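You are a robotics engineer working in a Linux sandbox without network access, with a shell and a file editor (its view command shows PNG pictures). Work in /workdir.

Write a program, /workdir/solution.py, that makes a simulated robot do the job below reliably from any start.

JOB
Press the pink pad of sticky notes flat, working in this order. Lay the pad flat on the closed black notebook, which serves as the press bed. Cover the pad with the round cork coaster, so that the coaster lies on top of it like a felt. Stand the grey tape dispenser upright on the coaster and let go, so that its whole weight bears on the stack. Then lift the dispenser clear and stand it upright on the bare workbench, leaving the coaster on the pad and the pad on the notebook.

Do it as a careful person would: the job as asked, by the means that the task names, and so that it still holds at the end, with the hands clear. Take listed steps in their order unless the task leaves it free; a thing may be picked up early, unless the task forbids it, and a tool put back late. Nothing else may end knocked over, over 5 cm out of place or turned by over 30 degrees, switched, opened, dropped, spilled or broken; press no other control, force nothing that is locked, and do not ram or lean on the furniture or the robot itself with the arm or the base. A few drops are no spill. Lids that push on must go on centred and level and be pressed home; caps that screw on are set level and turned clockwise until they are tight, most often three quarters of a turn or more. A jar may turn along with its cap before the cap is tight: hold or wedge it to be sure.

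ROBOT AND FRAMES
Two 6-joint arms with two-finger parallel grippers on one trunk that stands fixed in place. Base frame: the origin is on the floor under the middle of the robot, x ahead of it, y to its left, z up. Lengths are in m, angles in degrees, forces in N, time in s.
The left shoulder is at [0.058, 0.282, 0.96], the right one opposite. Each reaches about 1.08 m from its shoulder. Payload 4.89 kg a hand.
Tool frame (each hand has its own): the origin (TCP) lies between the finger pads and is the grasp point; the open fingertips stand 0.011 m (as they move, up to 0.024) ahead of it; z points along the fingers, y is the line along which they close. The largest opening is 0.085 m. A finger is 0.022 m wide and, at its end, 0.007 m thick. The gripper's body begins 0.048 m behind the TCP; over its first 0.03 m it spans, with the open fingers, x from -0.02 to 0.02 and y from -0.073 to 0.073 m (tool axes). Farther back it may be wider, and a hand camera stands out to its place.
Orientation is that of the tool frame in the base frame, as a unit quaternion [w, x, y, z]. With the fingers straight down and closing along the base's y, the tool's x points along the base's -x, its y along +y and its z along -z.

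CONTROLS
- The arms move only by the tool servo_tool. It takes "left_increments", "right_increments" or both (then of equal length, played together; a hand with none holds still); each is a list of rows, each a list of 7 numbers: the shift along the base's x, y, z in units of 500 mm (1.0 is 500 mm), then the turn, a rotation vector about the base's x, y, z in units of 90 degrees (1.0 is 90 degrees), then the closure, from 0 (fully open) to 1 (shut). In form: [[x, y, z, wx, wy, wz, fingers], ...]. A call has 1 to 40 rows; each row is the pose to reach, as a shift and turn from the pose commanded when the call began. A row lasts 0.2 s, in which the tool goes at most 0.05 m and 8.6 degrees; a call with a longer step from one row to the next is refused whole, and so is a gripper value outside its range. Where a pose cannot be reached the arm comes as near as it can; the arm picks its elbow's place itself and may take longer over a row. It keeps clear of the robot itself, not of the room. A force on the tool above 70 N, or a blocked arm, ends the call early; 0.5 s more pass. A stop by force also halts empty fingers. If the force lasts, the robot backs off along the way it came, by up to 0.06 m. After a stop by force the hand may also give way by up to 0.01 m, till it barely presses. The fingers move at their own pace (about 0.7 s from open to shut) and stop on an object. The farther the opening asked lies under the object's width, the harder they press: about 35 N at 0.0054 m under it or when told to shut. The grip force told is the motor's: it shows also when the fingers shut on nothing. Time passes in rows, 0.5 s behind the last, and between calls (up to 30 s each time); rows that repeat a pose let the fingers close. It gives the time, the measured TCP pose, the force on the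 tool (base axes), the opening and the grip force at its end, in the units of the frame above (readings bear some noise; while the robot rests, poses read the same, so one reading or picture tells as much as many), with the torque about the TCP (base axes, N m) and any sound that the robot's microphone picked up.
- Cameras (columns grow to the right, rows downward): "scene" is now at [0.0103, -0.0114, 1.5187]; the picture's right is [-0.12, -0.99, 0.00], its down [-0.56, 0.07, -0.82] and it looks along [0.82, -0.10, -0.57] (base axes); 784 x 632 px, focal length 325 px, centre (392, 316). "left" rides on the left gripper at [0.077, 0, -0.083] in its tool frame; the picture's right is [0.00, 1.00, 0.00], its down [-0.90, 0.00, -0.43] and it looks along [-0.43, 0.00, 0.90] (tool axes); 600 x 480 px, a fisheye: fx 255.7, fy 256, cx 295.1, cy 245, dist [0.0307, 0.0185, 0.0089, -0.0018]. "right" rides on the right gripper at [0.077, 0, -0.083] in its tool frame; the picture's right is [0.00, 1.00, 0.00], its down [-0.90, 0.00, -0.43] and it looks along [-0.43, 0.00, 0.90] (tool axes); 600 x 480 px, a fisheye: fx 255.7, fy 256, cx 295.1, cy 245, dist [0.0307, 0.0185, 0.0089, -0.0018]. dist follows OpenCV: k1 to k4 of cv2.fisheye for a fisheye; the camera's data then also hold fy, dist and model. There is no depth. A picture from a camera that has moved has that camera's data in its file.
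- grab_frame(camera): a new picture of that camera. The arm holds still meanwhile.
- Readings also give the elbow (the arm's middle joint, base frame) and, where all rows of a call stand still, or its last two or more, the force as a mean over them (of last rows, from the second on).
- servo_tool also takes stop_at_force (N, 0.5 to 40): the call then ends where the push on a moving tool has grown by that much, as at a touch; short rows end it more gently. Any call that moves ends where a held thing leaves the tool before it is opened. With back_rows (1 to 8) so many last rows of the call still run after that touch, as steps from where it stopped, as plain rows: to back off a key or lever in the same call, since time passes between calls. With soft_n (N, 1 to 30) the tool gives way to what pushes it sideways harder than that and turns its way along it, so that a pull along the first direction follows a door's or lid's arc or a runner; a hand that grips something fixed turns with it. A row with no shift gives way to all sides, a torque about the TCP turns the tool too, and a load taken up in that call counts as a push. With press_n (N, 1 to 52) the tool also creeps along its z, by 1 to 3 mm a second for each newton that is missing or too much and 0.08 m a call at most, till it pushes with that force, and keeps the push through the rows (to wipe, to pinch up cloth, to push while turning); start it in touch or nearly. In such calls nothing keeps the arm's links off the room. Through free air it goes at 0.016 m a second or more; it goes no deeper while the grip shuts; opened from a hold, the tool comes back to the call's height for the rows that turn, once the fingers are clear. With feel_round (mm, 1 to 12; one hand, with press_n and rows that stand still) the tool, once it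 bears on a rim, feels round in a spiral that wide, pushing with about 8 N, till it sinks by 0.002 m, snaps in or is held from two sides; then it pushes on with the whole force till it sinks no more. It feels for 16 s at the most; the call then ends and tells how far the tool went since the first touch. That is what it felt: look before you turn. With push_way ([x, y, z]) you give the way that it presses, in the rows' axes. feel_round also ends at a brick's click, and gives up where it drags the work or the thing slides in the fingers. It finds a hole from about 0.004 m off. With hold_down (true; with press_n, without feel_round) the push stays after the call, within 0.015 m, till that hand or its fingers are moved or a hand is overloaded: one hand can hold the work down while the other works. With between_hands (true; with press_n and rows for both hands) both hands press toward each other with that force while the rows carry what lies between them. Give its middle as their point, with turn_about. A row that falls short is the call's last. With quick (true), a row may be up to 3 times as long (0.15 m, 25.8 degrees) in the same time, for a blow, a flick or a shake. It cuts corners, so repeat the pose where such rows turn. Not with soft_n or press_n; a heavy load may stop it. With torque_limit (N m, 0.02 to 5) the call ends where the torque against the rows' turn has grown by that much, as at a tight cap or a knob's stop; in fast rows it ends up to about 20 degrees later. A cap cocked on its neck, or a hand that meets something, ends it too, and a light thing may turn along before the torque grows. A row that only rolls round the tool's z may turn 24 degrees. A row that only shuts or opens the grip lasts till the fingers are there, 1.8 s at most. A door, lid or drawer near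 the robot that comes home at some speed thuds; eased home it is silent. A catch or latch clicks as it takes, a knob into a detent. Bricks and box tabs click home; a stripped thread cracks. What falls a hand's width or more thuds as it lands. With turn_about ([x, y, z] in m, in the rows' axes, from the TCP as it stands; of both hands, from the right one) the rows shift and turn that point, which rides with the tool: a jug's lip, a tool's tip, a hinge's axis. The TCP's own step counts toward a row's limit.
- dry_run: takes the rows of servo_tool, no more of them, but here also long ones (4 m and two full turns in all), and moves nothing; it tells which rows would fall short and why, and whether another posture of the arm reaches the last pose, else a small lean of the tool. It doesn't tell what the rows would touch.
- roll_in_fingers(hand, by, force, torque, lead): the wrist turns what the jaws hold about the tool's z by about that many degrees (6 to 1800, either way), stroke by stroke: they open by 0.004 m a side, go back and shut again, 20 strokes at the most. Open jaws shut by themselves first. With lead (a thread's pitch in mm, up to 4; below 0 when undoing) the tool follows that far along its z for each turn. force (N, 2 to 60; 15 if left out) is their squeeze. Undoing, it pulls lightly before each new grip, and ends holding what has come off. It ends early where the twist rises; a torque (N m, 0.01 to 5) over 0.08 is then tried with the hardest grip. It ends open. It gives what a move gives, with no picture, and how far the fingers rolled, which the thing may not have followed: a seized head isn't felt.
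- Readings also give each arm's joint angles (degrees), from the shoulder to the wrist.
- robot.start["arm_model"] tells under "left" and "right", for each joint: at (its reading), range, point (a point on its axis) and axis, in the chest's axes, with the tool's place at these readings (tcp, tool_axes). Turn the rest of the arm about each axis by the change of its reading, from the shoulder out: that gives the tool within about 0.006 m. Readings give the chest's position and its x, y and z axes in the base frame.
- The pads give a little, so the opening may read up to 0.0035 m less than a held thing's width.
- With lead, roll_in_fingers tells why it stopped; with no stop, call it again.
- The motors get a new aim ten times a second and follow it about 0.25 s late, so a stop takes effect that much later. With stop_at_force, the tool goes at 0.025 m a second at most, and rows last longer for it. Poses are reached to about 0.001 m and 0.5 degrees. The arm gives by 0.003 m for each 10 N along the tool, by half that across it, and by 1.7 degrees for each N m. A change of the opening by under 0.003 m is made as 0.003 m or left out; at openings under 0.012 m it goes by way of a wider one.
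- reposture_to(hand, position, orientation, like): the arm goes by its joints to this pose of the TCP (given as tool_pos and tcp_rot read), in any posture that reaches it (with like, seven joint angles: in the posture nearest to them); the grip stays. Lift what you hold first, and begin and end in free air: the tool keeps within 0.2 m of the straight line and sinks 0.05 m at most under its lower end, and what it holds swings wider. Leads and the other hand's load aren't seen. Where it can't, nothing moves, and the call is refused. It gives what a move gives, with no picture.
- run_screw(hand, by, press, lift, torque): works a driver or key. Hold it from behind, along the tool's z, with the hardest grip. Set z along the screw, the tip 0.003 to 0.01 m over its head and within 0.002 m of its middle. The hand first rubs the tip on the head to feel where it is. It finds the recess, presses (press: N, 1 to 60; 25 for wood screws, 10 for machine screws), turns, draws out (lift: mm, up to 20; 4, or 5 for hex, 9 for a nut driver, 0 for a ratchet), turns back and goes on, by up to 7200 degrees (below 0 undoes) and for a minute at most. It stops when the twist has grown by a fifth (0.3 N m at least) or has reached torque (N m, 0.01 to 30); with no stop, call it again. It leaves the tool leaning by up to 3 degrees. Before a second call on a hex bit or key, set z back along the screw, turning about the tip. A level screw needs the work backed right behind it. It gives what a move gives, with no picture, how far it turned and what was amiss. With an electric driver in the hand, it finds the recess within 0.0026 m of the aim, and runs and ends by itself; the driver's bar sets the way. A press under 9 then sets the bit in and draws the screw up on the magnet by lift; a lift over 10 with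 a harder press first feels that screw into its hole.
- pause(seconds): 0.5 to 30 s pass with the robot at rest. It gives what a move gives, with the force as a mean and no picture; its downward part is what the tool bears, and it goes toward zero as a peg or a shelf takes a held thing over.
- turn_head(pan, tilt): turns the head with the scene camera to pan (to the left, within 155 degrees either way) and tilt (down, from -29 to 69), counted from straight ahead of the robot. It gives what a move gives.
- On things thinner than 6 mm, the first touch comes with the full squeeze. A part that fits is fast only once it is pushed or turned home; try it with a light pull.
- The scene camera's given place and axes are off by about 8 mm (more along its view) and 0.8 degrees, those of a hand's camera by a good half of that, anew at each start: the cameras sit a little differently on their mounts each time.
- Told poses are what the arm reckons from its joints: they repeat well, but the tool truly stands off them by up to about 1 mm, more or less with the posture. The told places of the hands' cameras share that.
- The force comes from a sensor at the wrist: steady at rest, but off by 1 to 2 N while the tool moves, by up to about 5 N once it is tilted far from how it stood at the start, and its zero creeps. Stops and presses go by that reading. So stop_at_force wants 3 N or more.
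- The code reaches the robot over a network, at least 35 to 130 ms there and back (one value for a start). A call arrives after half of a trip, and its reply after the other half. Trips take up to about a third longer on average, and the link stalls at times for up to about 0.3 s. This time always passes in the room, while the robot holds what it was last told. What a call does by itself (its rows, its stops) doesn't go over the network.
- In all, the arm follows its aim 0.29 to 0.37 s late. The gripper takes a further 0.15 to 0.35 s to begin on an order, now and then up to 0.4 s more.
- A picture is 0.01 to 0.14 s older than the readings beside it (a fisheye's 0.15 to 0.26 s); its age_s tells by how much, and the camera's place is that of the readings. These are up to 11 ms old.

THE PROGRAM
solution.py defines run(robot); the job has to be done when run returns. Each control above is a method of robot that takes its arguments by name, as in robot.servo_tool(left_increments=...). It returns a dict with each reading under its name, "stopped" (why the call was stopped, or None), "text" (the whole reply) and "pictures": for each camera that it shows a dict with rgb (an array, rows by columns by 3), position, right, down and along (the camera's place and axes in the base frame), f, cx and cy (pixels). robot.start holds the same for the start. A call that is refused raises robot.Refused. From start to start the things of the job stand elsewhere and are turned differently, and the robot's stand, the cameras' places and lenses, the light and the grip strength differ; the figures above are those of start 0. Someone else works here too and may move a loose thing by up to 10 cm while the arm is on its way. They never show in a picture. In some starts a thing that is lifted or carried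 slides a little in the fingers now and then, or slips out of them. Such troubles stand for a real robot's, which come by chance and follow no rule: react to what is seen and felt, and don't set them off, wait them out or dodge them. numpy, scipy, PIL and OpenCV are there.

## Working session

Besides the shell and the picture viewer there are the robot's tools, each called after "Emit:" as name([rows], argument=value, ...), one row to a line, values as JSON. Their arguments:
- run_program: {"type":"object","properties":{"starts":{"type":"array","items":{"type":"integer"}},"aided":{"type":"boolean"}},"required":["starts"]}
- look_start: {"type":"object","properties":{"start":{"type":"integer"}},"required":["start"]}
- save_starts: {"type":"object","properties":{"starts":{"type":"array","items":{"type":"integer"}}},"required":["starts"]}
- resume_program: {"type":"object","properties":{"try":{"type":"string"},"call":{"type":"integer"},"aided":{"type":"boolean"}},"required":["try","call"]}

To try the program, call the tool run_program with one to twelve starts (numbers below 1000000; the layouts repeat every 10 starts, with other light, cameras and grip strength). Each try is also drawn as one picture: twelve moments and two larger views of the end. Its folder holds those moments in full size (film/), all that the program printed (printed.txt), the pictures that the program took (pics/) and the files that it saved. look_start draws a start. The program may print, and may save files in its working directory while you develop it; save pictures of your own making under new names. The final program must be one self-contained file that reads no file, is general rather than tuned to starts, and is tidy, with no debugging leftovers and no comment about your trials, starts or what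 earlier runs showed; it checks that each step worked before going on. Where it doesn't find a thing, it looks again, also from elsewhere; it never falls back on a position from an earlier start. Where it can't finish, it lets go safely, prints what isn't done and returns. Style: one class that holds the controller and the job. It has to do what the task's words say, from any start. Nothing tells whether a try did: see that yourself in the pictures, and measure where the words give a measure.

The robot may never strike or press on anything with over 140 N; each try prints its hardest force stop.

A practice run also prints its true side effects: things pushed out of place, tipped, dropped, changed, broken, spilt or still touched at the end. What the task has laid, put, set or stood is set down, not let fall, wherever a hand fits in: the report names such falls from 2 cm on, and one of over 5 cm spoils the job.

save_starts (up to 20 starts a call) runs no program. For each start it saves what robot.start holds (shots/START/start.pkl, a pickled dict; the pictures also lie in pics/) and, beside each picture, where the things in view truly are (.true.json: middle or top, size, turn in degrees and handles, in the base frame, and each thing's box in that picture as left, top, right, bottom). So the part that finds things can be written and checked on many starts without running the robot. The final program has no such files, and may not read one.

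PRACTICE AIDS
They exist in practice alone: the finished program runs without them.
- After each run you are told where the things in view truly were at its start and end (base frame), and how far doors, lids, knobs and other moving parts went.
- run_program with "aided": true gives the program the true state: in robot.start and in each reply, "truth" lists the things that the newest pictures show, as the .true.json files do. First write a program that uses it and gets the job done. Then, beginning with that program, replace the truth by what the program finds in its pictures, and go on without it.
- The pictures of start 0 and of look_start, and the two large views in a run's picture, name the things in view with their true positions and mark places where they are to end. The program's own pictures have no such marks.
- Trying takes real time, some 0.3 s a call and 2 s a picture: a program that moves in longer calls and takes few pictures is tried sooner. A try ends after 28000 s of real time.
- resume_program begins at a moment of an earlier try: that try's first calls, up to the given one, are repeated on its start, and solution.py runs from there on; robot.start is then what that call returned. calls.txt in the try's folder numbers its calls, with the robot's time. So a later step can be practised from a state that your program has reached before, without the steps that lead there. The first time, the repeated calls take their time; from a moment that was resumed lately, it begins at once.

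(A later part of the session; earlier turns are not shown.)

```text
truly, at the end (base frame, m): sticky notes middle [0.837, -0.193, 0.765], turned 61.0 degrees; notebook middle [0.758, 0.034, 0.766], turned -84.0 degrees; coaster middle [0.753, 0.209, 0.763], turned 157.0 degrees; tape dispenser middle [0.731, 0.458, 0.796], turned 61.0 degrees; plywood workbench top [0.97, -0.05, 0.76], turned 180.0 degrees; microfibre cloth middle [1.043, 0.445, 0.763], its own corners [[1.149, 0.58, 0.763], [0.911, 0.551, 0.763], [0.936, 0.31, 0.764], [1.179, 0.338, 0.764]], 100% lying open; games drive middle [0.949, -0.508, 0.763], turned 4.0 degrees; spare drive middle [0.959, -0.393, 0.763], turned 22.0 degrees; mobile phone middle [0.965, 0.137, 0.764], turned -156.0 degrees; rechargeable battery middle [0.964, -0.276, 0.771], turned -167.0 degrees; photos drive middle [0.959, -0.636, 0.763], turned -17.0 degrees; rechargeable battery middle [0.957, -0.247, 0.771], turned -12.0 degrees
truly, parts that move: copier power key slides from 0 (shut) to 2 (open) mm: -0 at the start, -0 to -0 on the way, -0 at the end; copier copy key slides from 0 (shut) to 2 (open) mm: -0 at the start, -0 to -0 on the way, -0 at the end; remote dim key slides from 0 (shut) to 2 (open) mm: -0 at the start, -0 to -0 on the way, -0 at the end; remote power key slides from 0 (shut) to 2 (open) mm: -0 at the start, -0 to -0 on the way, -0 at the end; remote colour key slides from 0 (shut) to 2 (open) mm: -0 at the start, -0 to -0 on the way, -0 at the end
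3.1 left aim [0.8  0.38 0.98] at [0.7999, 0.3799, 0.9799] F [-0.5, -0.1, -0.6] T [0.0, -0.06, 0.0] w 0.0853 g 0.1 
3.1 right aim [ 0.8  -0.4   0.98] at [0.8002, -0.4002, 0.9798] F [0.5, 0.3, -1.3] T [-0.02, 0.08, -0.03] w 0.0853 g 0.0 
6.0 left aim [0.8  0.1  0.98] at [0.7993, 0.1002, 0.9799] F [-0.7, -0.6, 0.0] T [0.1, -0.08, 0.0] w 0.0853 g 0.1 
9.4 left aim [0.6  0.45 0.98] at [0.5994, 0.45, 0.9801] F [-0.4, -0.4, -0.2] T [0.07, -0.04, -0.01] w 0.0853 g 0.1 
9.4 right aim [ 0.8  -0.12  0.98] at [0.7997, -0.1195, 0.9798] F [-0.5, -0.4, -0.2] T [0.09, -0.07, 0.0] w 0.0853 g 0.1 
11.6 right aim [0.788 0.034 0.9  ] at [0.7878, 0.0343, 0.8998] F [-0.5, 0.2, -0.8] T [-0.01, -0.08, -0.03] w 0.0853 g 0.1 
14.7 right aim [ 0.837 -0.193  0.9  ] at [0.8372, -0.1928, 0.8997] F [-0.6, 0.1, -0.3] T [0.0, -0.08, 0.01] w 0.0853 g 0.0 
17.9 right aim [ 0.887 -0.193  0.93 ] at [0.8871, -0.1927, 0.9301] F [-0.2, 1.2, -1.1] T [-0.15, -0.03, -0.04] w 0.0853 g 0.1 
21.1 right aim [ 0.8422 -0.1635  0.85  ] at [0.8429, -0.1636, 0.8503] F [-0.4, 0.2, 0.1] T [-0.03, -0.06, 0.01] w 0.0853 g 0.2 
25.1 right aim [ 0.837 -0.193  0.8  ] at [0.8375, -0.1926, 0.7999] F [-0.6, 0.1, 0.3] T [0.03, -0.07, -0.01] w 0.0853 g 0.1 
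28.1 right aim [ 0.6  -0.45  0.95] at [0.5998, -0.4494, 0.9502] F [0.7, 0.3, 0.3] T [-0.02, 0.12, -0.01] w 0.0853 g 0.0 
31.2 left aim [0.753 0.209 0.9  ] at [0.7524, 0.2088, 0.8996] F [-0.1, -0.2, 0.1] T [0.03, -0.01, 0.0] w 0.0853 g 0.1 
34.4 left aim [0.803 0.209 0.93 ] at [0.8028, 0.2094, 0.9297] F [-1.2, -0.7, -0.2] T [0.11, -0.16, -0.01] w 0.0853 g 0.0 
37.5 left aim [0.7582 0.1795 0.87  ] at [0.7583, 0.1798, 0.8698] F [0.1, -0.4, 0.1] T [0.06, 0.02, 0.0] w 0.0853 g 0.1 
39.3 left aim [0.753 0.269 0.85 ] at [0.7526, 0.2693, 0.8499] F [-0.3, -0.5, -0.2] T [0.07, -0.04, 0.01] w 0.0853 g 0.0 
42.9 left aim [0.781 0.458 0.93 ] at [0.7804, 0.4583, 0.9298] F [-0.5, -0.6, 0.3] T [0.09, -0.1, -0.01] w 0.0853 g 0.0 
45.7 left aim [0.731 0.458 0.87 ] at [0.7305, 0.459, 0.8702] F [0.3, 0.4, 0.2] T [-0.03, 0.06, 0.01] w 0.0853 g 0.1

start 19: the program ran to its end; ended at 45 s after 30 calls; force stops 0; side effects: none; picture: runs/008_start19/film.png
truly, at the start (base frame, m): sticky notes middle [0.827, -0.256, 0.765], turned -165.0 degrees; notebook middle [0.76, -0.09, 0.766], turned 180.0 degrees; coaster middle [0.817, 0.094, 0.763], turned 98.0 degrees; tape dispenser middle [0.745, 0.272, 0.796], turned -64.0 degrees; plywood workbench top [0.97, -0.15, 0.76], turned 180.0 degrees; remote dim key middle [0.932, -0.238, 0.771], slid to -0.0 (shut 0.0, open 0.002); light strip remote middle [0.94, -0.205, 0.765], turned 180.0 degrees; remote colour key middle [0.945, -0.207, 0.771], slid to -0.0 (shut 0.0, open 0.002); rechargeable battery middle [0.956, -0.301, 0.771], turned -176.0 degrees; rechargeable battery middle [0.957, -0.347, 0.771], turned -12.0 degrees; rechargeable battery middle [0.963, -0.318, 0.771], turned -177.0 degrees; battery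 tray middle [0.96, -0.34, 0.767], turned 180.0 degrees; rechargeable battery middle [0.964, -0.376, 0.771], turned -167.0 degrees; teal memory stick middle [0.914, -0.11, 0.764], turned -108.0 degrees; remote power key middle [0.957, -0.177, 0.771], slid to -0.0 (shut 0.0, open 0.002); orange memory stick middle [0.922, -0.073, 0.764], turned -76.0 degrees
truly, at the end (base frame, m): sticky notes middle [0.827, -0.256, 0.765], turned -165.0 degrees; notebook middle [0.76, -0.09, 0.766], turned 180.0 degrees; coaster middle [0.817, 0.094, 0.763], turned 98.0 degrees; tape dispenser middle [0.745, 0.272, 0.796], turned -64.0 degrees; plywood workbench top [0.97, -0.15, 0.76], turned 180.0 degrees; microfibre cloth middle [1.043, 0.345, 0.763], its own corners [[1.149, 0.48, 0.763], [0.911, 0.451, 0.763], [0.936, 0.21, 0.764], [1.179, 0.238, 0.764]], 100% lying open; mobile phone middle [0.965, 0.037, 0.764], turned -156.0 degrees; orange memory stick middle [0.922, -0.073, 0.764], turned -76.0 degrees; spare drive middle [0.959, -0.493, 0.763], turned 22.0 degrees; rechargeable battery middle [0.964, -0.376, 0.771], turned -167.0 degrees; rechargeable battery middle [0.957, -0.347, 0.771], turned -12.0 degrees; battery tray middle [0.96, -0.34, 0.767], turned 180.0 degrees; rechargeable battery middle [0.956, -0.301, 0.771], turned -176.0 degrees; rechargeable battery middle [0.963, -0.318, 0.771], turned -177.0 degrees; games drive middle [0.949, -0.608, 0.763], turned 4.0 degrees; remote dim key middle [0.932, -0.238, 0.771], slid to -0.0 (shut 0.0, open 0.002)
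truly, parts that move: remote dim key slides from 0 (shut) to 2 (open) mm: -0 at the start, -0 to -0 on the way, -0 at the end; remote colour key slides from 0 (shut) to 2 (open) mm: -0 at the start, -0 to -0 on the way, -0 at the end; remote power key slides from 0 (shut) to 2 (open) mm: -0 at the start, -0 to -0 on the way, -0 at the end
2.2 left aim [0.8  0.38 0.98] at [0.7995, 0.3806, 0.9797] F [0.0, 0.1, 0.3] T [-0.01, -0.03, -0.01] w 0.0852 g 0.1 
2.2 right aim [ 0.8  -0.4   0.98] at [0.8002, -0.3998, 0.9799] F [-0.3, 0.4, -0.1] T [-0.07, -0.07, 0.02] w 0.0852 g 0.1 
5.1 left aim [0.8  0.1  0.98] at [0.8001, 0.0999, 0.98] F [0.0, 0.3, 0.2] T [-0.05, -0.01, -0.03] w 0.0852 g 0.1 
8.7 left aim [0.6  0.45 0.98] at [0.5995, 0.4498, 0.9803] F [0.3, -0.5, 0.5] T [0.09, 0.03, -0.01] w 0.0852 g 0.0 
8.7 right aim [ 0.8  -0.12  0.98] at [0.7999, -0.1194, 0.9803] F [0.4, -0.4, 0.0] T [0.03, 0.03, 0.02] w 0.0852 g 0.0 
10.6 right aim [ 0.79 -0.09  0.9 ] at [0.7896, -0.0899, 0.9003] F [0.6, 0.0, 0.1] T [-0.02, 0.08, 0.04] w 0.0852 g 0.1 
13.9 right aim [ 0.827 -0.256  0.9  ] at [0.8273, -0.2556, 0.9] F [-0.3, 0.4, -0.1] T [-0.09, -0.05, 0.02] w 0.0852 g 0.0 
17.2 right aim [ 0.877 -0.256  0.93 ] at [0.8772, -0.2556, 0.9298] F [-0.3, -0.3, -0.2] T [0.02, -0.06, 0.01] w 0.0852 g 0.0 
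20.5 right aim [ 0.8322 -0.2265  0.85  ] at [0.8323, -0.2259, 0.8496] F [0.5, -0.2, 0.7] T [-0.03, 0.06, 0.02] w 0.0852 g 0.1 
23.6 right aim [ 0.827 -0.256  0.8  ] at [0.8272, -0.2558, 0.8] F [0.5, 0.4, -0.1] T [-0.08, 0.03, 0.04] w 0.0852 g 0.1 
26.2 right aim [ 0.6  -0.45  0.95] at [0.5995, -0.4493, 0.9495] F [0.6, -0.1, -0.2] T [0.01, 0.06, 0.0] w 0.0852 g 0.0 
29.6 left aim [0.817 0.094 0.9  ] at [0.8165, 0.0944, 0.8995] F [0.1, 0.3, 0.7] T [-0.04, 0.01, -0.02] w 0.0852 g 0.1 
32.9 left aim [0.867 0.094 0.93 ] at [0.8668, 0.0943, 0.9298] F [0.2, 0.4, 0.3] T [-0.06, 0.0, -0.02] w 0.0852 g 0.0 
36.2 left aim [0.8222 0.0645 0.87  ] at [0.8224, 0.0644, 0.8703] F [0.6, 0.2, 0.3] T [-0.01, 0.08, -0.01] w 0.0852 g 0.0 
38.0 left aim [0.817 0.154 0.85 ] at [0.8169, 0.1542, 0.8499] F [0.4, 0.3, 0.6] T [-0.04, 0.04, -0.03] w 0.0852 g 0.0 
41.7 left aim [0.795 0.272 0.93 ] at [0.7947, 0.2723, 0.9296] F [0.3, 0.0, 0.4] T [0.0, 0.02, -0.02] w 0.0852 g 0.1 
44.6 left aim [0.745 0.272 0.87 ] at [0.7447, 0.2725, 0.8702] F [0.4, 0.3, 0.4] T [-0.05, 0.04, -0.02] w 0.0852 g 0.1

start 7: the program ran to its end; ended at 42 s after 30 calls; force stops 0; side effects: none; picture: runs/008_start7/film.png
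truly, at the start (base frame, m): sticky notes middle [0.677, -0.329, 0.765], turned -88.0 degrees; notebook middle [0.739, -0.073, 0.766], turned 82.0 degrees; coaster middle [0.698, 0.109, 0.763], turned -129.0 degrees; tape dispenser middle [0.827, 0.157, 0.796], turned 96.0 degrees; plywood workbench top [0.97, -0.1, 0.76], turned -180.0 degrees; rechargeable battery middle [0.958, -0.297, 0.771], turned -12.0 degrees; rechargeable battery middle [0.964, -0.326, 0.771], turned -167.0 degrees; spare drive middle [0.96, -0.442, 0.763], turned 22.0 degrees; battery tray middle [0.96, -0.29, 0.767], turned -180.0 degrees; rechargeable battery middle [0.956, -0.251, 0.771], turned -176.0 degrees; rechargeable battery middle [0.963, -0.268, 0.771], turned -177.0 degrees; remote dim key middle [0.932, -0.187, 0.771], slid to -0.0 (shut 0.0, open 0.002); microfibre cloth middle [1.043, 0.395, 0.763], its own corners [[1.149, 0.53, 0.763], [0.911, 0.501, 0.763], [0.936, 0.261, 0.764], [1.179, 0.288, 0.764]], 100% lying open; games drive middle [0.949, -0.557, 0.763], turned 4.0 degrees; mobile phone middle [0.965, 0.087, 0.764], turned -156.0 degrees; remote colour key middle [0.945, -0.157, 0.771], slid to -0.0 (shut 0.0, open 0.002)
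truly, at the end (base frame, m): sticky notes middle [0.677, -0.329, 0.765], turned -88.0 degrees; notebook middle [0.739, -0.073, 0.766], turned 82.0 degrees; coaster middle [0.698, 0.109, 0.763], turned -129.0 degrees; tape dispenser middle [0.827, 0.157, 0.796], turned 96.0 degrees; plywood workbench top [0.97, -0.1, 0.76], turned -180.0 degrees; mobile phone middle [0.965, 0.087, 0.764], turned -156.0 degrees; orange memory stick middle [0.922, -0.022, 0.764], turned -76.0 degrees; teal memory stick middle [0.914, -0.06, 0.764], turned -108.0 degrees; sponge middle [1.1, 0.055, 0.776]; remote power key middle [0.957, -0.126, 0.771], slid to -0.0 (shut 0.0, open 0.002); mug middle [1.14, 0.18, 0.807], turned 160.0 degrees; microfibre cloth middle [1.043, 0.395, 0.763], its own corners [[1.149, 0.53, 0.763], [0.911, 0.501, 0.763], [0.936, 0.261, 0.764], [1.179, 0.288, 0.764]], 100% lying open; light strip remote middle [0.94, -0.155, 0.765], turned -180.0 degrees; wireless charging pad middle [1.072, -0.1, 0.764], turned -180.0 degrees; spare drive middle [0.96, -0.442, 0.763], turned 22.0 degrees; games drive middle [0.949, -0.557, 0.763], turned 4.0 degrees
truly, parts that move: remote dim key slides from 0 (shut) to 2 (open) mm: -0 at the start, -0 to -0 on the way, -0 at the end; remote colour key slides from 0 (shut) to 2 (open) mm: -0 at the start, -0 to -0 on the way, -0 at the end; remote power key slides from 0 (shut) to 2 (open) mm: -0 at the start, -0 to -0 on the way, -0 at the end
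1.7 left aim [0.8  0.38 0.98] at [0.7996, 0.3802, 0.98] F [-0.6, -0.7, 0.0] T [0.1, -0.1, 0.0] w 0.0853 g 0.0 
1.7 right aim [ 0.8  -0.4   0.98] at [0.7997, -0.4, 0.9803] F [0.4, 0.0, 0.1] T [-0.02, 0.04, -0.01] w 0.0853 g 0.1 
4.5 left aim [0.8  0.1  0.98] at [0.7998, 0.0997, 0.98] F [-0.7, 0.3, -0.9] T [-0.04, -0.1, -0.01] w 0.0853 g 0.1 
7.8 left aim [0.6  0.45 0.98] at [0.5997, 0.4499, 0.9799] F [-0.6, 0.0, -0.1] T [0.01, -0.11, 0.0] w 0.0853 g 0.1 
7.8 right aim [ 0.8  -0.12  0.98] at [0.7998, -0.1201, 0.9799] F [0.4, 0.2, 1.1] T [-0.02, 0.06, -0.01] w 0.0853 g 0.2 
9.5 right aim [ 0.769 -0.073  0.9  ] at [0.7694, -0.0726, 0.9] F [-0.4, 0.1, 0.5] T [-0.03, -0.06, 0.03] w 0.0853 g 0.1 
12.6 right aim [ 0.677 -0.329  0.9  ] at [0.6767, -0.329, 0.9002] F [0.2, 0.3, 0.5] T [-0.05, 0.02, 0.01] w 0.0853 g 0.0 
15.8 right aim [ 0.727 -0.329  0.93 ] at [0.7267, -0.3291, 0.93] F [-0.3, -0.3, 0.2] T [0.03, -0.04, 0.0] w 0.0853 g 0.1 
18.9 right aim [ 0.6822 -0.2995  0.85  ] at [0.6821, -0.2997, 0.8497] F [0.4, -0.9, 0.8] T [0.14, 0.07, 0.0] w 0.0853 g 0.1 
22.0 right aim [ 0.677 -0.329  0.8  ] at [0.6771, -0.329, 0.7997] F [0.3, -0.4, 0.9] T [0.05, 0.05, 0.02] w 0.0853 g 0.0 
24.0 right aim [ 0.6  -0.45  0.95] at [0.5998, -0.4497, 0.9497] F [0.2, -0.1, 0.3] T [0.0, 0.04, 0.0] w 0.0853 g 0.0 
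27.0 left aim [0.698 0.109 0.9  ] at [0.6977, 0.1088, 0.8994] F [0.4, 0.4, 0.2] T [-0.06, 0.03, -0.01] w 0.0853 g 0.1 
30.1 left aim [0.748 0.109 0.93 ] at [0.7477, 0.1089, 0.9298] F [-0.3, 0.4, -0.6] T [-0.08, -0.06, 0.0] w 0.0853 g 0.0 
33.3 left aim [0.7032 0.0795 0.87  ] at [0.7033, 0.0799, 0.8696] F [-0.2, 0.7, -0.4] T [-0.1, -0.04, -0.01] w 0.0853 g 0.1 
35.0 left aim [0.698 0.169 0.85 ] at [0.6979, 0.1689, 0.8496] F [1.4, 0.6, -0.6] T [-0.08, 0.16, -0.01] w 0.0853 g 0.1 
38.5 left aim [0.877 0.157 0.93 ] at [0.8766, 0.1574, 0.9297] F [0.3, 0.2, -0.4] T [-0.03, 0.0, 0.0] w 0.0853 g 0.0 
41.9 left aim [0.827 0.157 0.87 ] at [0.8271, 0.1573, 0.8703] F [-0.1, 0.4, 0.1] T [-0.04, -0.03, 0.0] w 0.0853 g 0.0

start 9: the program ran to its end; ended at 45 s after 30 calls; force stops 0; side effects: none; picture: runs/008_start9/film.png
truly, at the start (base frame, m): sticky notes middle [0.827, -0.256, 0.765], turned -165.0 degrees; notebook middle [0.76, -0.09, 0.766], turned 180.0 degrees; coaster middle [0.817, 0.094, 0.763], turned 98.0 degrees; tape dispenser middle [0.745, 0.272, 0.796], turned -64.0 degrees; plywood workbench top [0.97, -0.15, 0.76], turned 180.0 degrees; remote dim key middle [0.932, -0.238, 0.771], slid to -0.0 (shut 0.0, open 0.002); rechargeable battery middle [0.956, -0.301, 0.771], turned -176.0 degrees; rechargeable battery middle [0.957, -0.347, 0.771], turned -12.0 degrees; rechargeable battery middle [0.963, -0.318, 0.771], turned -177.0 degrees; remote colour key middle [0.945, -0.207, 0.771], slid to -0.0 (shut 0.0, open 0.002); light strip remote middle [0.94, -0.205, 0.765], turned 180.0 degrees; battery tray middle [0.96, -0.34, 0.767], turned 180.0 degrees; rechargeable battery middle [0.964, -0.376, 0.771], turned -167.0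 degrees; teal memory stick middle [0.914, -0.11, 0.764], turned -108.0 degrees
truly, at the end (base frame, m): sticky notes middle [0.827, -0.256, 0.765], turned -165.0 degrees; notebook middle [0.76, -0.09, 0.766], turned 180.0 degrees; coaster middle [0.817, 0.094, 0.763], turned 98.0 degrees; tape dispenser middle [0.745, 0.272, 0.796], turned -64.0 degrees; plywood workbench top [0.97, -0.15, 0.76], turned 180.0 degrees; microfibre cloth middle [1.043, 0.345, 0.763], its own corners [[1.149, 0.48, 0.763], [0.911, 0.451, 0.763], [0.936, 0.21, 0.764], [1.179, 0.238, 0.764]], 100% lying open; mobile phone middle [0.965, 0.037, 0.764], turned -156.0 degrees; orange memory stick middle [0.922, -0.073, 0.764], turned -76.0 degrees; spare drive middle [0.959, -0.493, 0.763], turned 22.0 degrees; rechargeable battery middle [0.964, -0.376, 0.771], turned -167.0 degrees; rechargeable battery middle [0.957, -0.347, 0.771], turned -12.0 degrees; battery tray middle [0.96, -0.34, 0.767], turned 180.0 degrees; rechargeable battery middle [0.956, -0.301, 0.771], turned -176.0 degrees; rechargeable battery middle [0.963, -0.318, 0.771], turned -177.0 degrees; games drive middle [0.949, -0.608, 0.763], turned 4.0 degrees; teal memory stick middle [0.914, -0.11, 0.764], turned -108.0 degrees
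truly, parts that move: remote dim key slides from 0 (shut) to 2 (open) mm: -0 at the start, -0 to -0 on the way, -0 at the end; remote colour key slides from 0 (shut) to 2 (open) mm: -0 at the start, -0 to -0 on the way, -0 at the end; remote power key slides from 0 (shut) to 2 (open) mm: -0 at the start, -0 to -0 on the way, -0 at the end
2.4 left aim [0.8  0.38 0.98] at [0.8001, 0.3807, 0.9796] F [0.2, -0.6, 0.0] T [0.09, 0.0, -0.01] w 0.0851 g 0.0 
2.4 right aim [ 0.8  -0.4   0.98] at [0.8004, -0.4001, 0.9795] F [-0.3, 0.2, 0.1] T [-0.04, -0.03, 0.0] w 0.0851 g 0.1 
5.3 left aim [0.8  0.1  0.98] at [0.7997, 0.1, 0.9798] F [0.2, -0.2, 0.0] T [0.02, 0.03, -0.02] w 0.0851 g 0.1 
8.8 left aim [0.6  0.45 0.98] at [0.5999, 0.4499, 0.9801] F [0.1, -0.5, -0.3] T [0.1, 0.0, -0.01] w 0.0851 g 0.1 
8.8 right aim [ 0.8  -0.12  0.98] at [0.7999, -0.1199, 0.9797] F [0.0, -0.5, 0.0] T [0.07, 0.0, 0.01] w 0.0851 g 0.0 
10.7 right aim [ 0.79 -0.09  0.9 ] at [0.7899, -0.0899, 0.9003] F [0.1, -0.1, 0.3] T [0.01, 0.02, 0.01] w 0.0851 g 0.0 
13.9 right aim [ 0.827 -0.256  0.9  ] at [0.8275, -0.2555, 0.9] F [-0.2, 0.4, 0.0] T [-0.06, -0.03, 0.0] w 0.0851 g 0.0 
17.2 right aim [ 0.877 -0.256  0.93 ] at [0.8773, -0.2557, 0.9298] F [-0.1, 0.3, 0.3] T [-0.05, -0.01, -0.01] w 0.0851 g 0.0 
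20.4 right aim [ 0.8322 -0.2265  0.85  ] at [0.8321, -0.2263, 0.8498] F [-0.1, 0.0, 0.5] T [0.0, -0.02, 0.01] w 0.0851 g 0.1 
23.5 right aim [ 0.827 -0.256  0.8  ] at [0.8272, -0.2558, 0.7997] F [-0.4, 0.4, -0.2] T [-0.07, -0.03, 0.01] w 0.0851 g 0.1 
26.2 right aim [ 0.6  -0.45  0.95] at [0.5996, -0.4497, 0.9494] F [-0.1, 0.2, 0.1] T [-0.04, 0.02, -0.01] w 0.0851 g 0.1 
29.5 left aim [0.817 0.094 0.9  ] at [0.8168, 0.0939, 0.8997] F [0.0, -0.6, 0.0] T [0.11, 0.0, -0.01] w 0.0851 g 0.0 
32.8 left aim [0.867 0.094 0.93 ] at [0.8668, 0.0941, 0.9294] F [0.3, -0.3, -0.6] T [0.04, 0.0, -0.02] w 0.0851 g 0.1 
36.1 left aim [0.8222 0.0645 0.87  ] at [0.8222, 0.065, 0.8697] F [0.2, -0.3, -0.2] T [0.04, 0.01, -0.02] w 0.0851 g 0.0 
37.9 left aim [0.817 0.154 0.85 ] at [0.8172, 0.1546, 0.8498] F [0.4, -0.5, -0.3] T [0.07, 0.03, 0.0] w 0.0851 g 0.1 
41.6 left aim [0.795 0.272 0.93 ] at [0.7951, 0.2718, 0.9299] F [0.2, -0.2, -0.3] T [0.05, 0.01, -0.03] w 0.0851 g 0.0 
44.5 left aim [0.745 0.272 0.87 ] at [0.745, 0.2724, 0.8695] F [0.2, -0.4, 0.2] T [0.06, 0.01, -0.01] w 0.0851 g 0.0
```

```bash
cd /workdir; ls runs/008_start10; cat > dev/data.py <<'E'
import pickle, glob, cv2, numpy as np
def load(pat='runs/008_*'):
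    out={}
    for d in sorted(glob.glob(pat)):
        f=glob.glob(d+'/**/log.pkl',recursive=True)
        if not f: continue
        L=pickle.load(open(f[0],'rb'))
        for e in L: e['pic']['rgb']=cv2.imdecode(e['pic']['png'],1)
        out[d.split('/')[-1]]=L
    return out
E
python3 - <<'E'
import sys; sys.path.insert(0,'dev')
from data import *
D=load()
print([ (i,e['tag'],e['hand']) for i,e in enumerate(list(D.values())[0])])
ims=[]
for k,L in D.items():
    im=cv2.resize(L[0]['pic']['rgb'][:,:,::-1],(450,360),interpolation=cv2.INTER_AREA); cv2.putText(im,k,(5,20),0,.6,(0,255,255),2); ims.append(im)
cv2.imwrite('dev/a.png',np.vstack([np.hstack(ims[i:i+4]) for i in range(0,12,4)]))
E
```

```text
calls.txt
film
film.png
log.pkl
pics
printed.txt
solution.py
[(0, 's', 'left'), (1, 's', 'right'), (2, 's', 'left'), (3, 's', 'right'), (4, 'nb', 'right'), (5, 'pad', 'right'), (6, 'pad', 'right'), (7, 'pad', 'right'), (8, 'padlow', 'right'), (9, 'co', 'left'), (10, 'co', 'left'), (11, 'co', 'left'), (12, 'colow', 'left'), (13, 'di', 'left'), (14, 'di', 'left')]
```

View /workdir/dev/a.png

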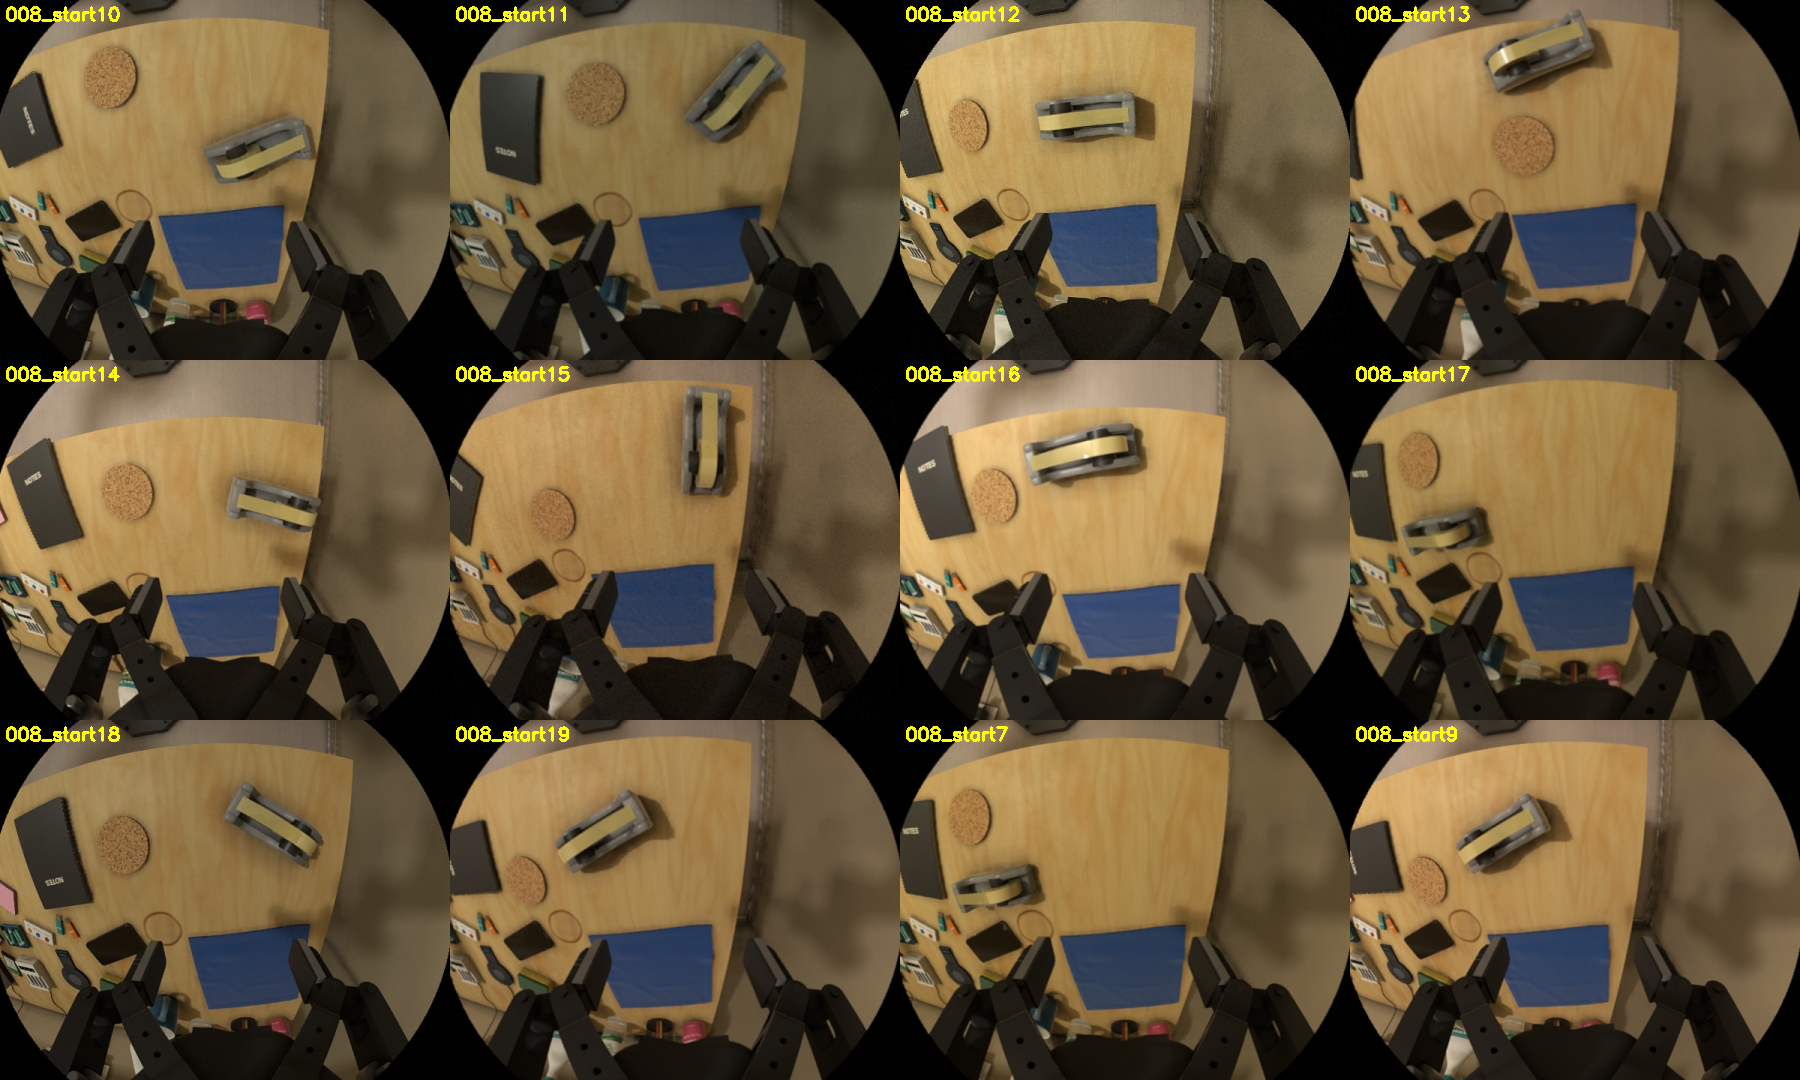

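```bash
cd /workdir; ls; ls dev runs | head -80; cat dev/base.py; cat dev/data.py; cat dev/mont.py; cat solution.py
```

```text
dev
pics
runs
shots
solution.py
start0
dev:
a.png
base.py
data.py
m.py
m0.png
m1.png
mont.py

runs:
002_start0
003_start0
004_start0
005_start0
006_start0
007_start0
008_start10
008_start11
008_start12
008_start13
008_start14
008_start15
008_start16
008_start17
008_start18
008_start19
008_start7
008_start9
import numpy as np, cv2, pickle
from scipy.spatial.transform import Rotation as Rot

def down(yaw, lean=0.0):
    return Rot.from_euler('z', yaw, degrees=True) * Rot.from_euler('y', 180+lean, degrees=True)
def tip(w):
    return 0.011+np.sqrt(0.05715**2-(0.0376-(0.085-w)/2)**2)-0.043

class B:
    def __init__(s, robot):
        s.r=robot; s.last=robot.start; s.cl={h:max(0,1-robot.start[h+'_width']/0.085) for h in ('left','right')}; s.n=0
        s.truth={}
        s.note(robot.start)
        s.cmd={h:(s.pos(h),s.rot(h)) for h in s.cl}
    def note(s,r):
        s.last=r
        for x in r.get('truth') or []: s.truth[x['name']]=x
        return r
    def pos(s,h): return np.array(s.last[h+'_tool_pos'])
    def rot(s,h):
        w,x,y,z=s.last[h+'_tcp_rot']; return Rot.from_quat([x,y,z,w])
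    def rows(s,h,p,R,n,cl):
        dp=np.array(p)-s.cmd[h][0]; dr=(R*s.cmd[h][1].inv()).as_rotvec(degrees=True)
        return [list(dp*k/n/0.5)+list(dr*k/n/90)+[cl] for k in range(1,n+1)]
    def go(s,tg,step=0.04,hold=0,**kw):
        n=1
        T={}
        for h,(p,R,cl) in tg.items():
            p=s.cmd[h][0] if p is None else np.array(p,float); R=s.cmd[h][1] if R is None else R
            if cl is not None: s.cl[h]=cl
            T[h]=(p,R)
            n=max(n,int(np.ceil(np.linalg.norm(p-s.cmd[h][0])/step)),int(np.ceil(np.degrees((R*s.cmd[h][1].inv()).magnitude())/8)))
        n=min(n,40-hold)
        a={}
        for h,(p,R) in T.items():
            rows=s.rows(h,p,R,n,s.cl[h]); rows+= [rows[-1]]*hold
            a[h+'_increments']=[[float(v) for v in r] for r in rows]
        r=s.note(s.r.servo_tool(**a,**kw))
        for h in tg:
            if r['stopped'] or 'press_n' in kw:
                p0=s.cmd[h][0]; d=T[h][0]-p0
                f=(s.pos(h)-p0)@d/max(d@d,1e-12)
                s.cmd[h]=(p0+f*d if 'press_n' not in kw else s.pos(h),T[h][1])
            else: s.cmd[h]=T[h]
            print(f"{r['clock']:.1f}",h,'aim',np.round(T[h][0],4),'at',r[h+'_tool_pos'],'F',r[h+'_ft_force'],'T',r[h+'_torque'],'w',r[h+'_width'],'g',r[h+'_grasp_force'],(r['stopped'] or '')[:200])
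        ex=[l for l in r['text'].split('\n') if not l.startswith(('clock','left_','right_','chest','head','left joints','right joints','stopped'))]
        if ex: print('   >>',ex)
        return r
    def mv(s,h,p=None,R=None,cl=None,**kw): return s.go({h:(p,R,cl)},**kw)
    def pic(s,cam):
        r=s.r.grab_frame(camera=cam)
        for x in r.get('truth') or []: s.truth[x['name']]=x
        return r
import pickle, glob, cv2, numpy as np
def load(pat='runs/008_*'):
    out={}
    for d in sorted(glob.glob(pat)):
        f=glob.glob(d+'/**/log.pkl',recursive=True)
        if not f: continue
        L=pickle.load(open(f[0],'rb'))
        for e in L: e['pic']['rgb']=cv2.imdecode(e['pic']['png'],1)
        out[d.split('/')[-1]]=L
    return out
import cv2, numpy as np, sys, glob
out=sys.argv[1]; cols=int(sys.argv[2]); fs=sys.argv[3:]
ims=[]
for f in fs:
    im=cv2.resize(cv2.imread(f),(600,480),interpolation=cv2.INTER_AREA)
    cv2.putText(im,f.split('/')[-1][:-4],(5,20),0,0.6,(0,255,255),2); ims.append(im)
while len(ims)%cols: ims.append(np.zeros_like(ims[0]))
cv2.imwrite(out,np.vstack([np.hstack(ims[i:i+cols]) for i in range(0,len(ims),cols)]))
import numpy as np, cv2, pickle
from scipy.spatial.transform import Rotation as Rot

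def down(yaw, lean=0.0):
    return Rot.from_euler('z', yaw, degrees=True) * Rot.from_euler('y', 180+lean, degrees=True)
def tip(w):
    return 0.011+np.sqrt(0.05715**2-(0.0376-(0.085-w)/2)**2)-0.043

class B:
    def __init__(s, robot):
        s.r=robot; s.last=robot.start; s.cl={h:max(0,1-robot.start[h+'_width']/0.085) for h in ('left','right')}; s.n=0
        s.truth={}
        s.note(robot.start)
        s.cmd={h:(s.pos(h),s.rot(h)) for h in s.cl}
    def note(s,r):
        s.last=r
        for x in r.get('truth') or []: s.truth[x['name']]=x
        return r
    def pos(s,h): return np.array(s.last[h+'_tool_pos'])
    def rot(s,h):
        w,x,y,z=s.last[h+'_tcp_rot']; return Rot.from_quat([x,y,z,w])
    def rows(s,h,p,R,n,cl):
        dp=np.array(p)-s.cmd[h][0]; dr=(R*s.cmd[h][1].inv()).as_rotvec(degrees=True)
        return [list(dp*k/n/0.5)+list(dr*k/n/90)+[cl] for k in range(1,n+1)]
    def go(s,tg,step=0.04,hold=0,**kw):
        n=1
        T={}
        for h,(p,R,cl) in tg.items():
            p=s.cmd[h][0] if p is None else np.array(p,float); R=s.cmd[h][1] if R is None else R
            if cl is not None: s.cl[h]=cl
            T[h]=(p,R)
            n=max(n,int(np.ceil(np.linalg.norm(p-s.cmd[h][0])/step)),int(np.ceil(np.degrees((R*s.cmd[h][1].inv()).magnitude())/8)))
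        n=min(n,40-hold)
        a={}
        for h,(p,R) in T.items():
            rows=s.rows(h,p,R,n,s.cl[h]); rows+= [rows[-1]]*hold
            a[h+'_increments']=[[float(v) for v in r] for r in rows]
        r=s.note(s.r.servo_tool(**a,**kw))
        for h in tg:
            if r['stopped'] or 'press_n' in kw:
                p0=s.cmd[h][0]; d=T[h][0]-p0
                f=(s.pos(h)-p0)@d/max(d@d,1e-12)
                s.cmd[h]=(p0+f*d if 'press_n' not in kw else s.pos(h),T[h][1])
            else: s.cmd[h]=T[h]
            print(f"{r['clock']:.1f}",h,'aim',np.round(T[h][0],4),'at',r[h+'_tool_pos'],'F',r[h+'_ft_force'],'T',r[h+'_torque'],'w',r[h+'_width'],'g',r[h+'_grasp_force'],(r['stopped'] or '')[:200])
        ex=[l for l in r['text'].split('\n') if not l.startswith(('clock','left_','right_','chest','head','left joints','right joints','stopped'))]
        if ex: print('   >>',ex)
        return r
    def mv(s,h,p=None,R=None,cl=None,**kw): return s.go({h:(p,R,cl)},**kw)
    def pic(s,cam):
        r=s.r.grab_frame(camera=cam)
        for x in r.get('truth') or []: s.truth[x['name']]=x
        return r

def run(robot):
    import json
    b=B(robot); Z=np.array([0,0,1.]); log=[]
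    def shot(h,tag):
        r=b.pic(h); p=dict(r['pictures'][h]); 
        p['png']=cv2.imencode('.png',p.pop('rgb'))[1]
        log.append(dict(tag=tag,hand=h,pic=p,truth={k:dict(v) for k,v in b.truth.items() if k in('sticky notes','notebook','coaster','tape dispenser','plywood workbench')},pos=b.pos(h),quat=b.last[h+'_tcp_rot'],width=b.last[h+'_width']))
    def over(h,c,yaw,z,back,tag):
        c=np.array(c); c[2]=0
        b.mv(h,c+Z*z+back*np.array([np.cos(np.radians(yaw)),np.sin(np.radians(yaw)),0]),down(yaw),hold=2); shot(h,tag)
    b.go({'left':([0.80,0.38,0.98],down(0),0),'right':([0.80,-0.40,0.98],down(0),0)},hold=2)
    shot('left','s');shot('right','s')
    b.mv('left',[0.80,0.10,0.98],hold=2); shot('left','s')
    b.go({'left':([0.6,0.45,0.98],None,0),'right':([0.80,-0.12,0.98],None,0)},hold=2); shot('right','s')
    T=lambda n:b.truth[n]['centre']
    over('right',T('notebook'),0,0.90,0.03,'nb')
    over('right',T('sticky notes'),-80,0.90,0.0,'pad')
    over('right',T('sticky notes'),0,0.93,0.05,'pad')
    over('right',T('sticky notes'),80,0.85,0.03,'pad')
    y=(b.truth['sticky notes']['yaw']+45)%90-45
    over('right',T('sticky notes'),y,0.80,0.0,'padlow')
    b.mv('right',[0.6,-0.45,0.95],down(0))
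    over('left',T('coaster'),80,0.90,0.0,'co')
    over('left',T('coaster'),0,0.93,0.05,'co')
    over('left',T('coaster'),-80,0.87,0.03,'co')
    over('left',T('coaster'),-90,0.85,-0.06,'colow')
    y=(b.truth['tape dispenser']['yaw']+90)%180-90
    over('left',T('tape dispenser'),0,0.93,0.05,'di')
    over('left',T('tape dispenser'),y,0.87,0.0,'di')
    pickle.dump(log,open('log.pkl','wb'))
```

```bash
cd /workdir; cat start0/pics/000_scene.json; cat start0/pics/000_left.json; ls shots/0 shots/0/pics; cat shots/0/pics/*scene*.true.json | head -c 3000
```

```text
{"position": [0.0103, -0.0114, 1.5187], "right": [-0.1176, -0.9931, 0.0], "down": [-0.5622, 0.0666, -0.8243], "along": [0.8186, -0.097, -0.5661], "f": 324.7, "cx": 392.0, "cy": 316.0, "age_s": 0.044}{"position": [0.5059, 0.2793, 1.1312], "right": [0.0011, 1.0, -0.001], "down": [0.9016, -0.0005, 0.4325], "along": [0.4325, -0.0014, -0.9016], "f": 255.7, "cx": 295.1, "cy": 245.0, "fy": 256.0, "dist": [0.0307, 0.0185, 0.0089, -0.0018], "model": "fisheye", "age_s": 0.224}shots/0:
pics
start.pkl

shots/0/pics:
000_left.json
000_left.png
000_left.true.json
000_right.json
000_right.png
000_right.true.json
000_scene.json
000_scene.png
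000_scene.true.json
{"time_s": 0.0, "things": [{"name": "sticky notes", "centre": [0.831, -0.413, 0.765], "size": [0.076, 0.076, 0.01], "yaw": 109.0, "tilt": 0, "foot_top_z": [0.76, 0.77], "box": [457, 345, 488, 366]}, {"name": "notebook", "centre": [0.727, -0.048, 0.766], "size": [0.155, 0.21, 0.013], "yaw": 11.0, "tilt": 0, "foot_top_z": [0.76, 0.773], "box": [335, 362, 411, 413]}, {"name": "coaster", "centre": [0.679, 0.202, 0.763], "size": [0.1, 0.1, 0.006], "yaw": 73.0, "tilt": 0, "foot_top_z": [0.76, 0.766], "box": [272, 393, 307, 421]}, {"name": "tape dispenser", "centre": [0.8, 0.433, 0.796], "size": [0.15, 0.058, 0.072], "yaw": -67.0, "tilt": 0, "foot_top_z": [0.76, 0.832], "box": [189, 363, 247, 399]}, {"name": "plywood workbench", "top": [0.97, -0.1, 0.76], "size": [0.7, 1.26], "yaw": 180.0, "box": [153, 288, 601, 449]}]}
```

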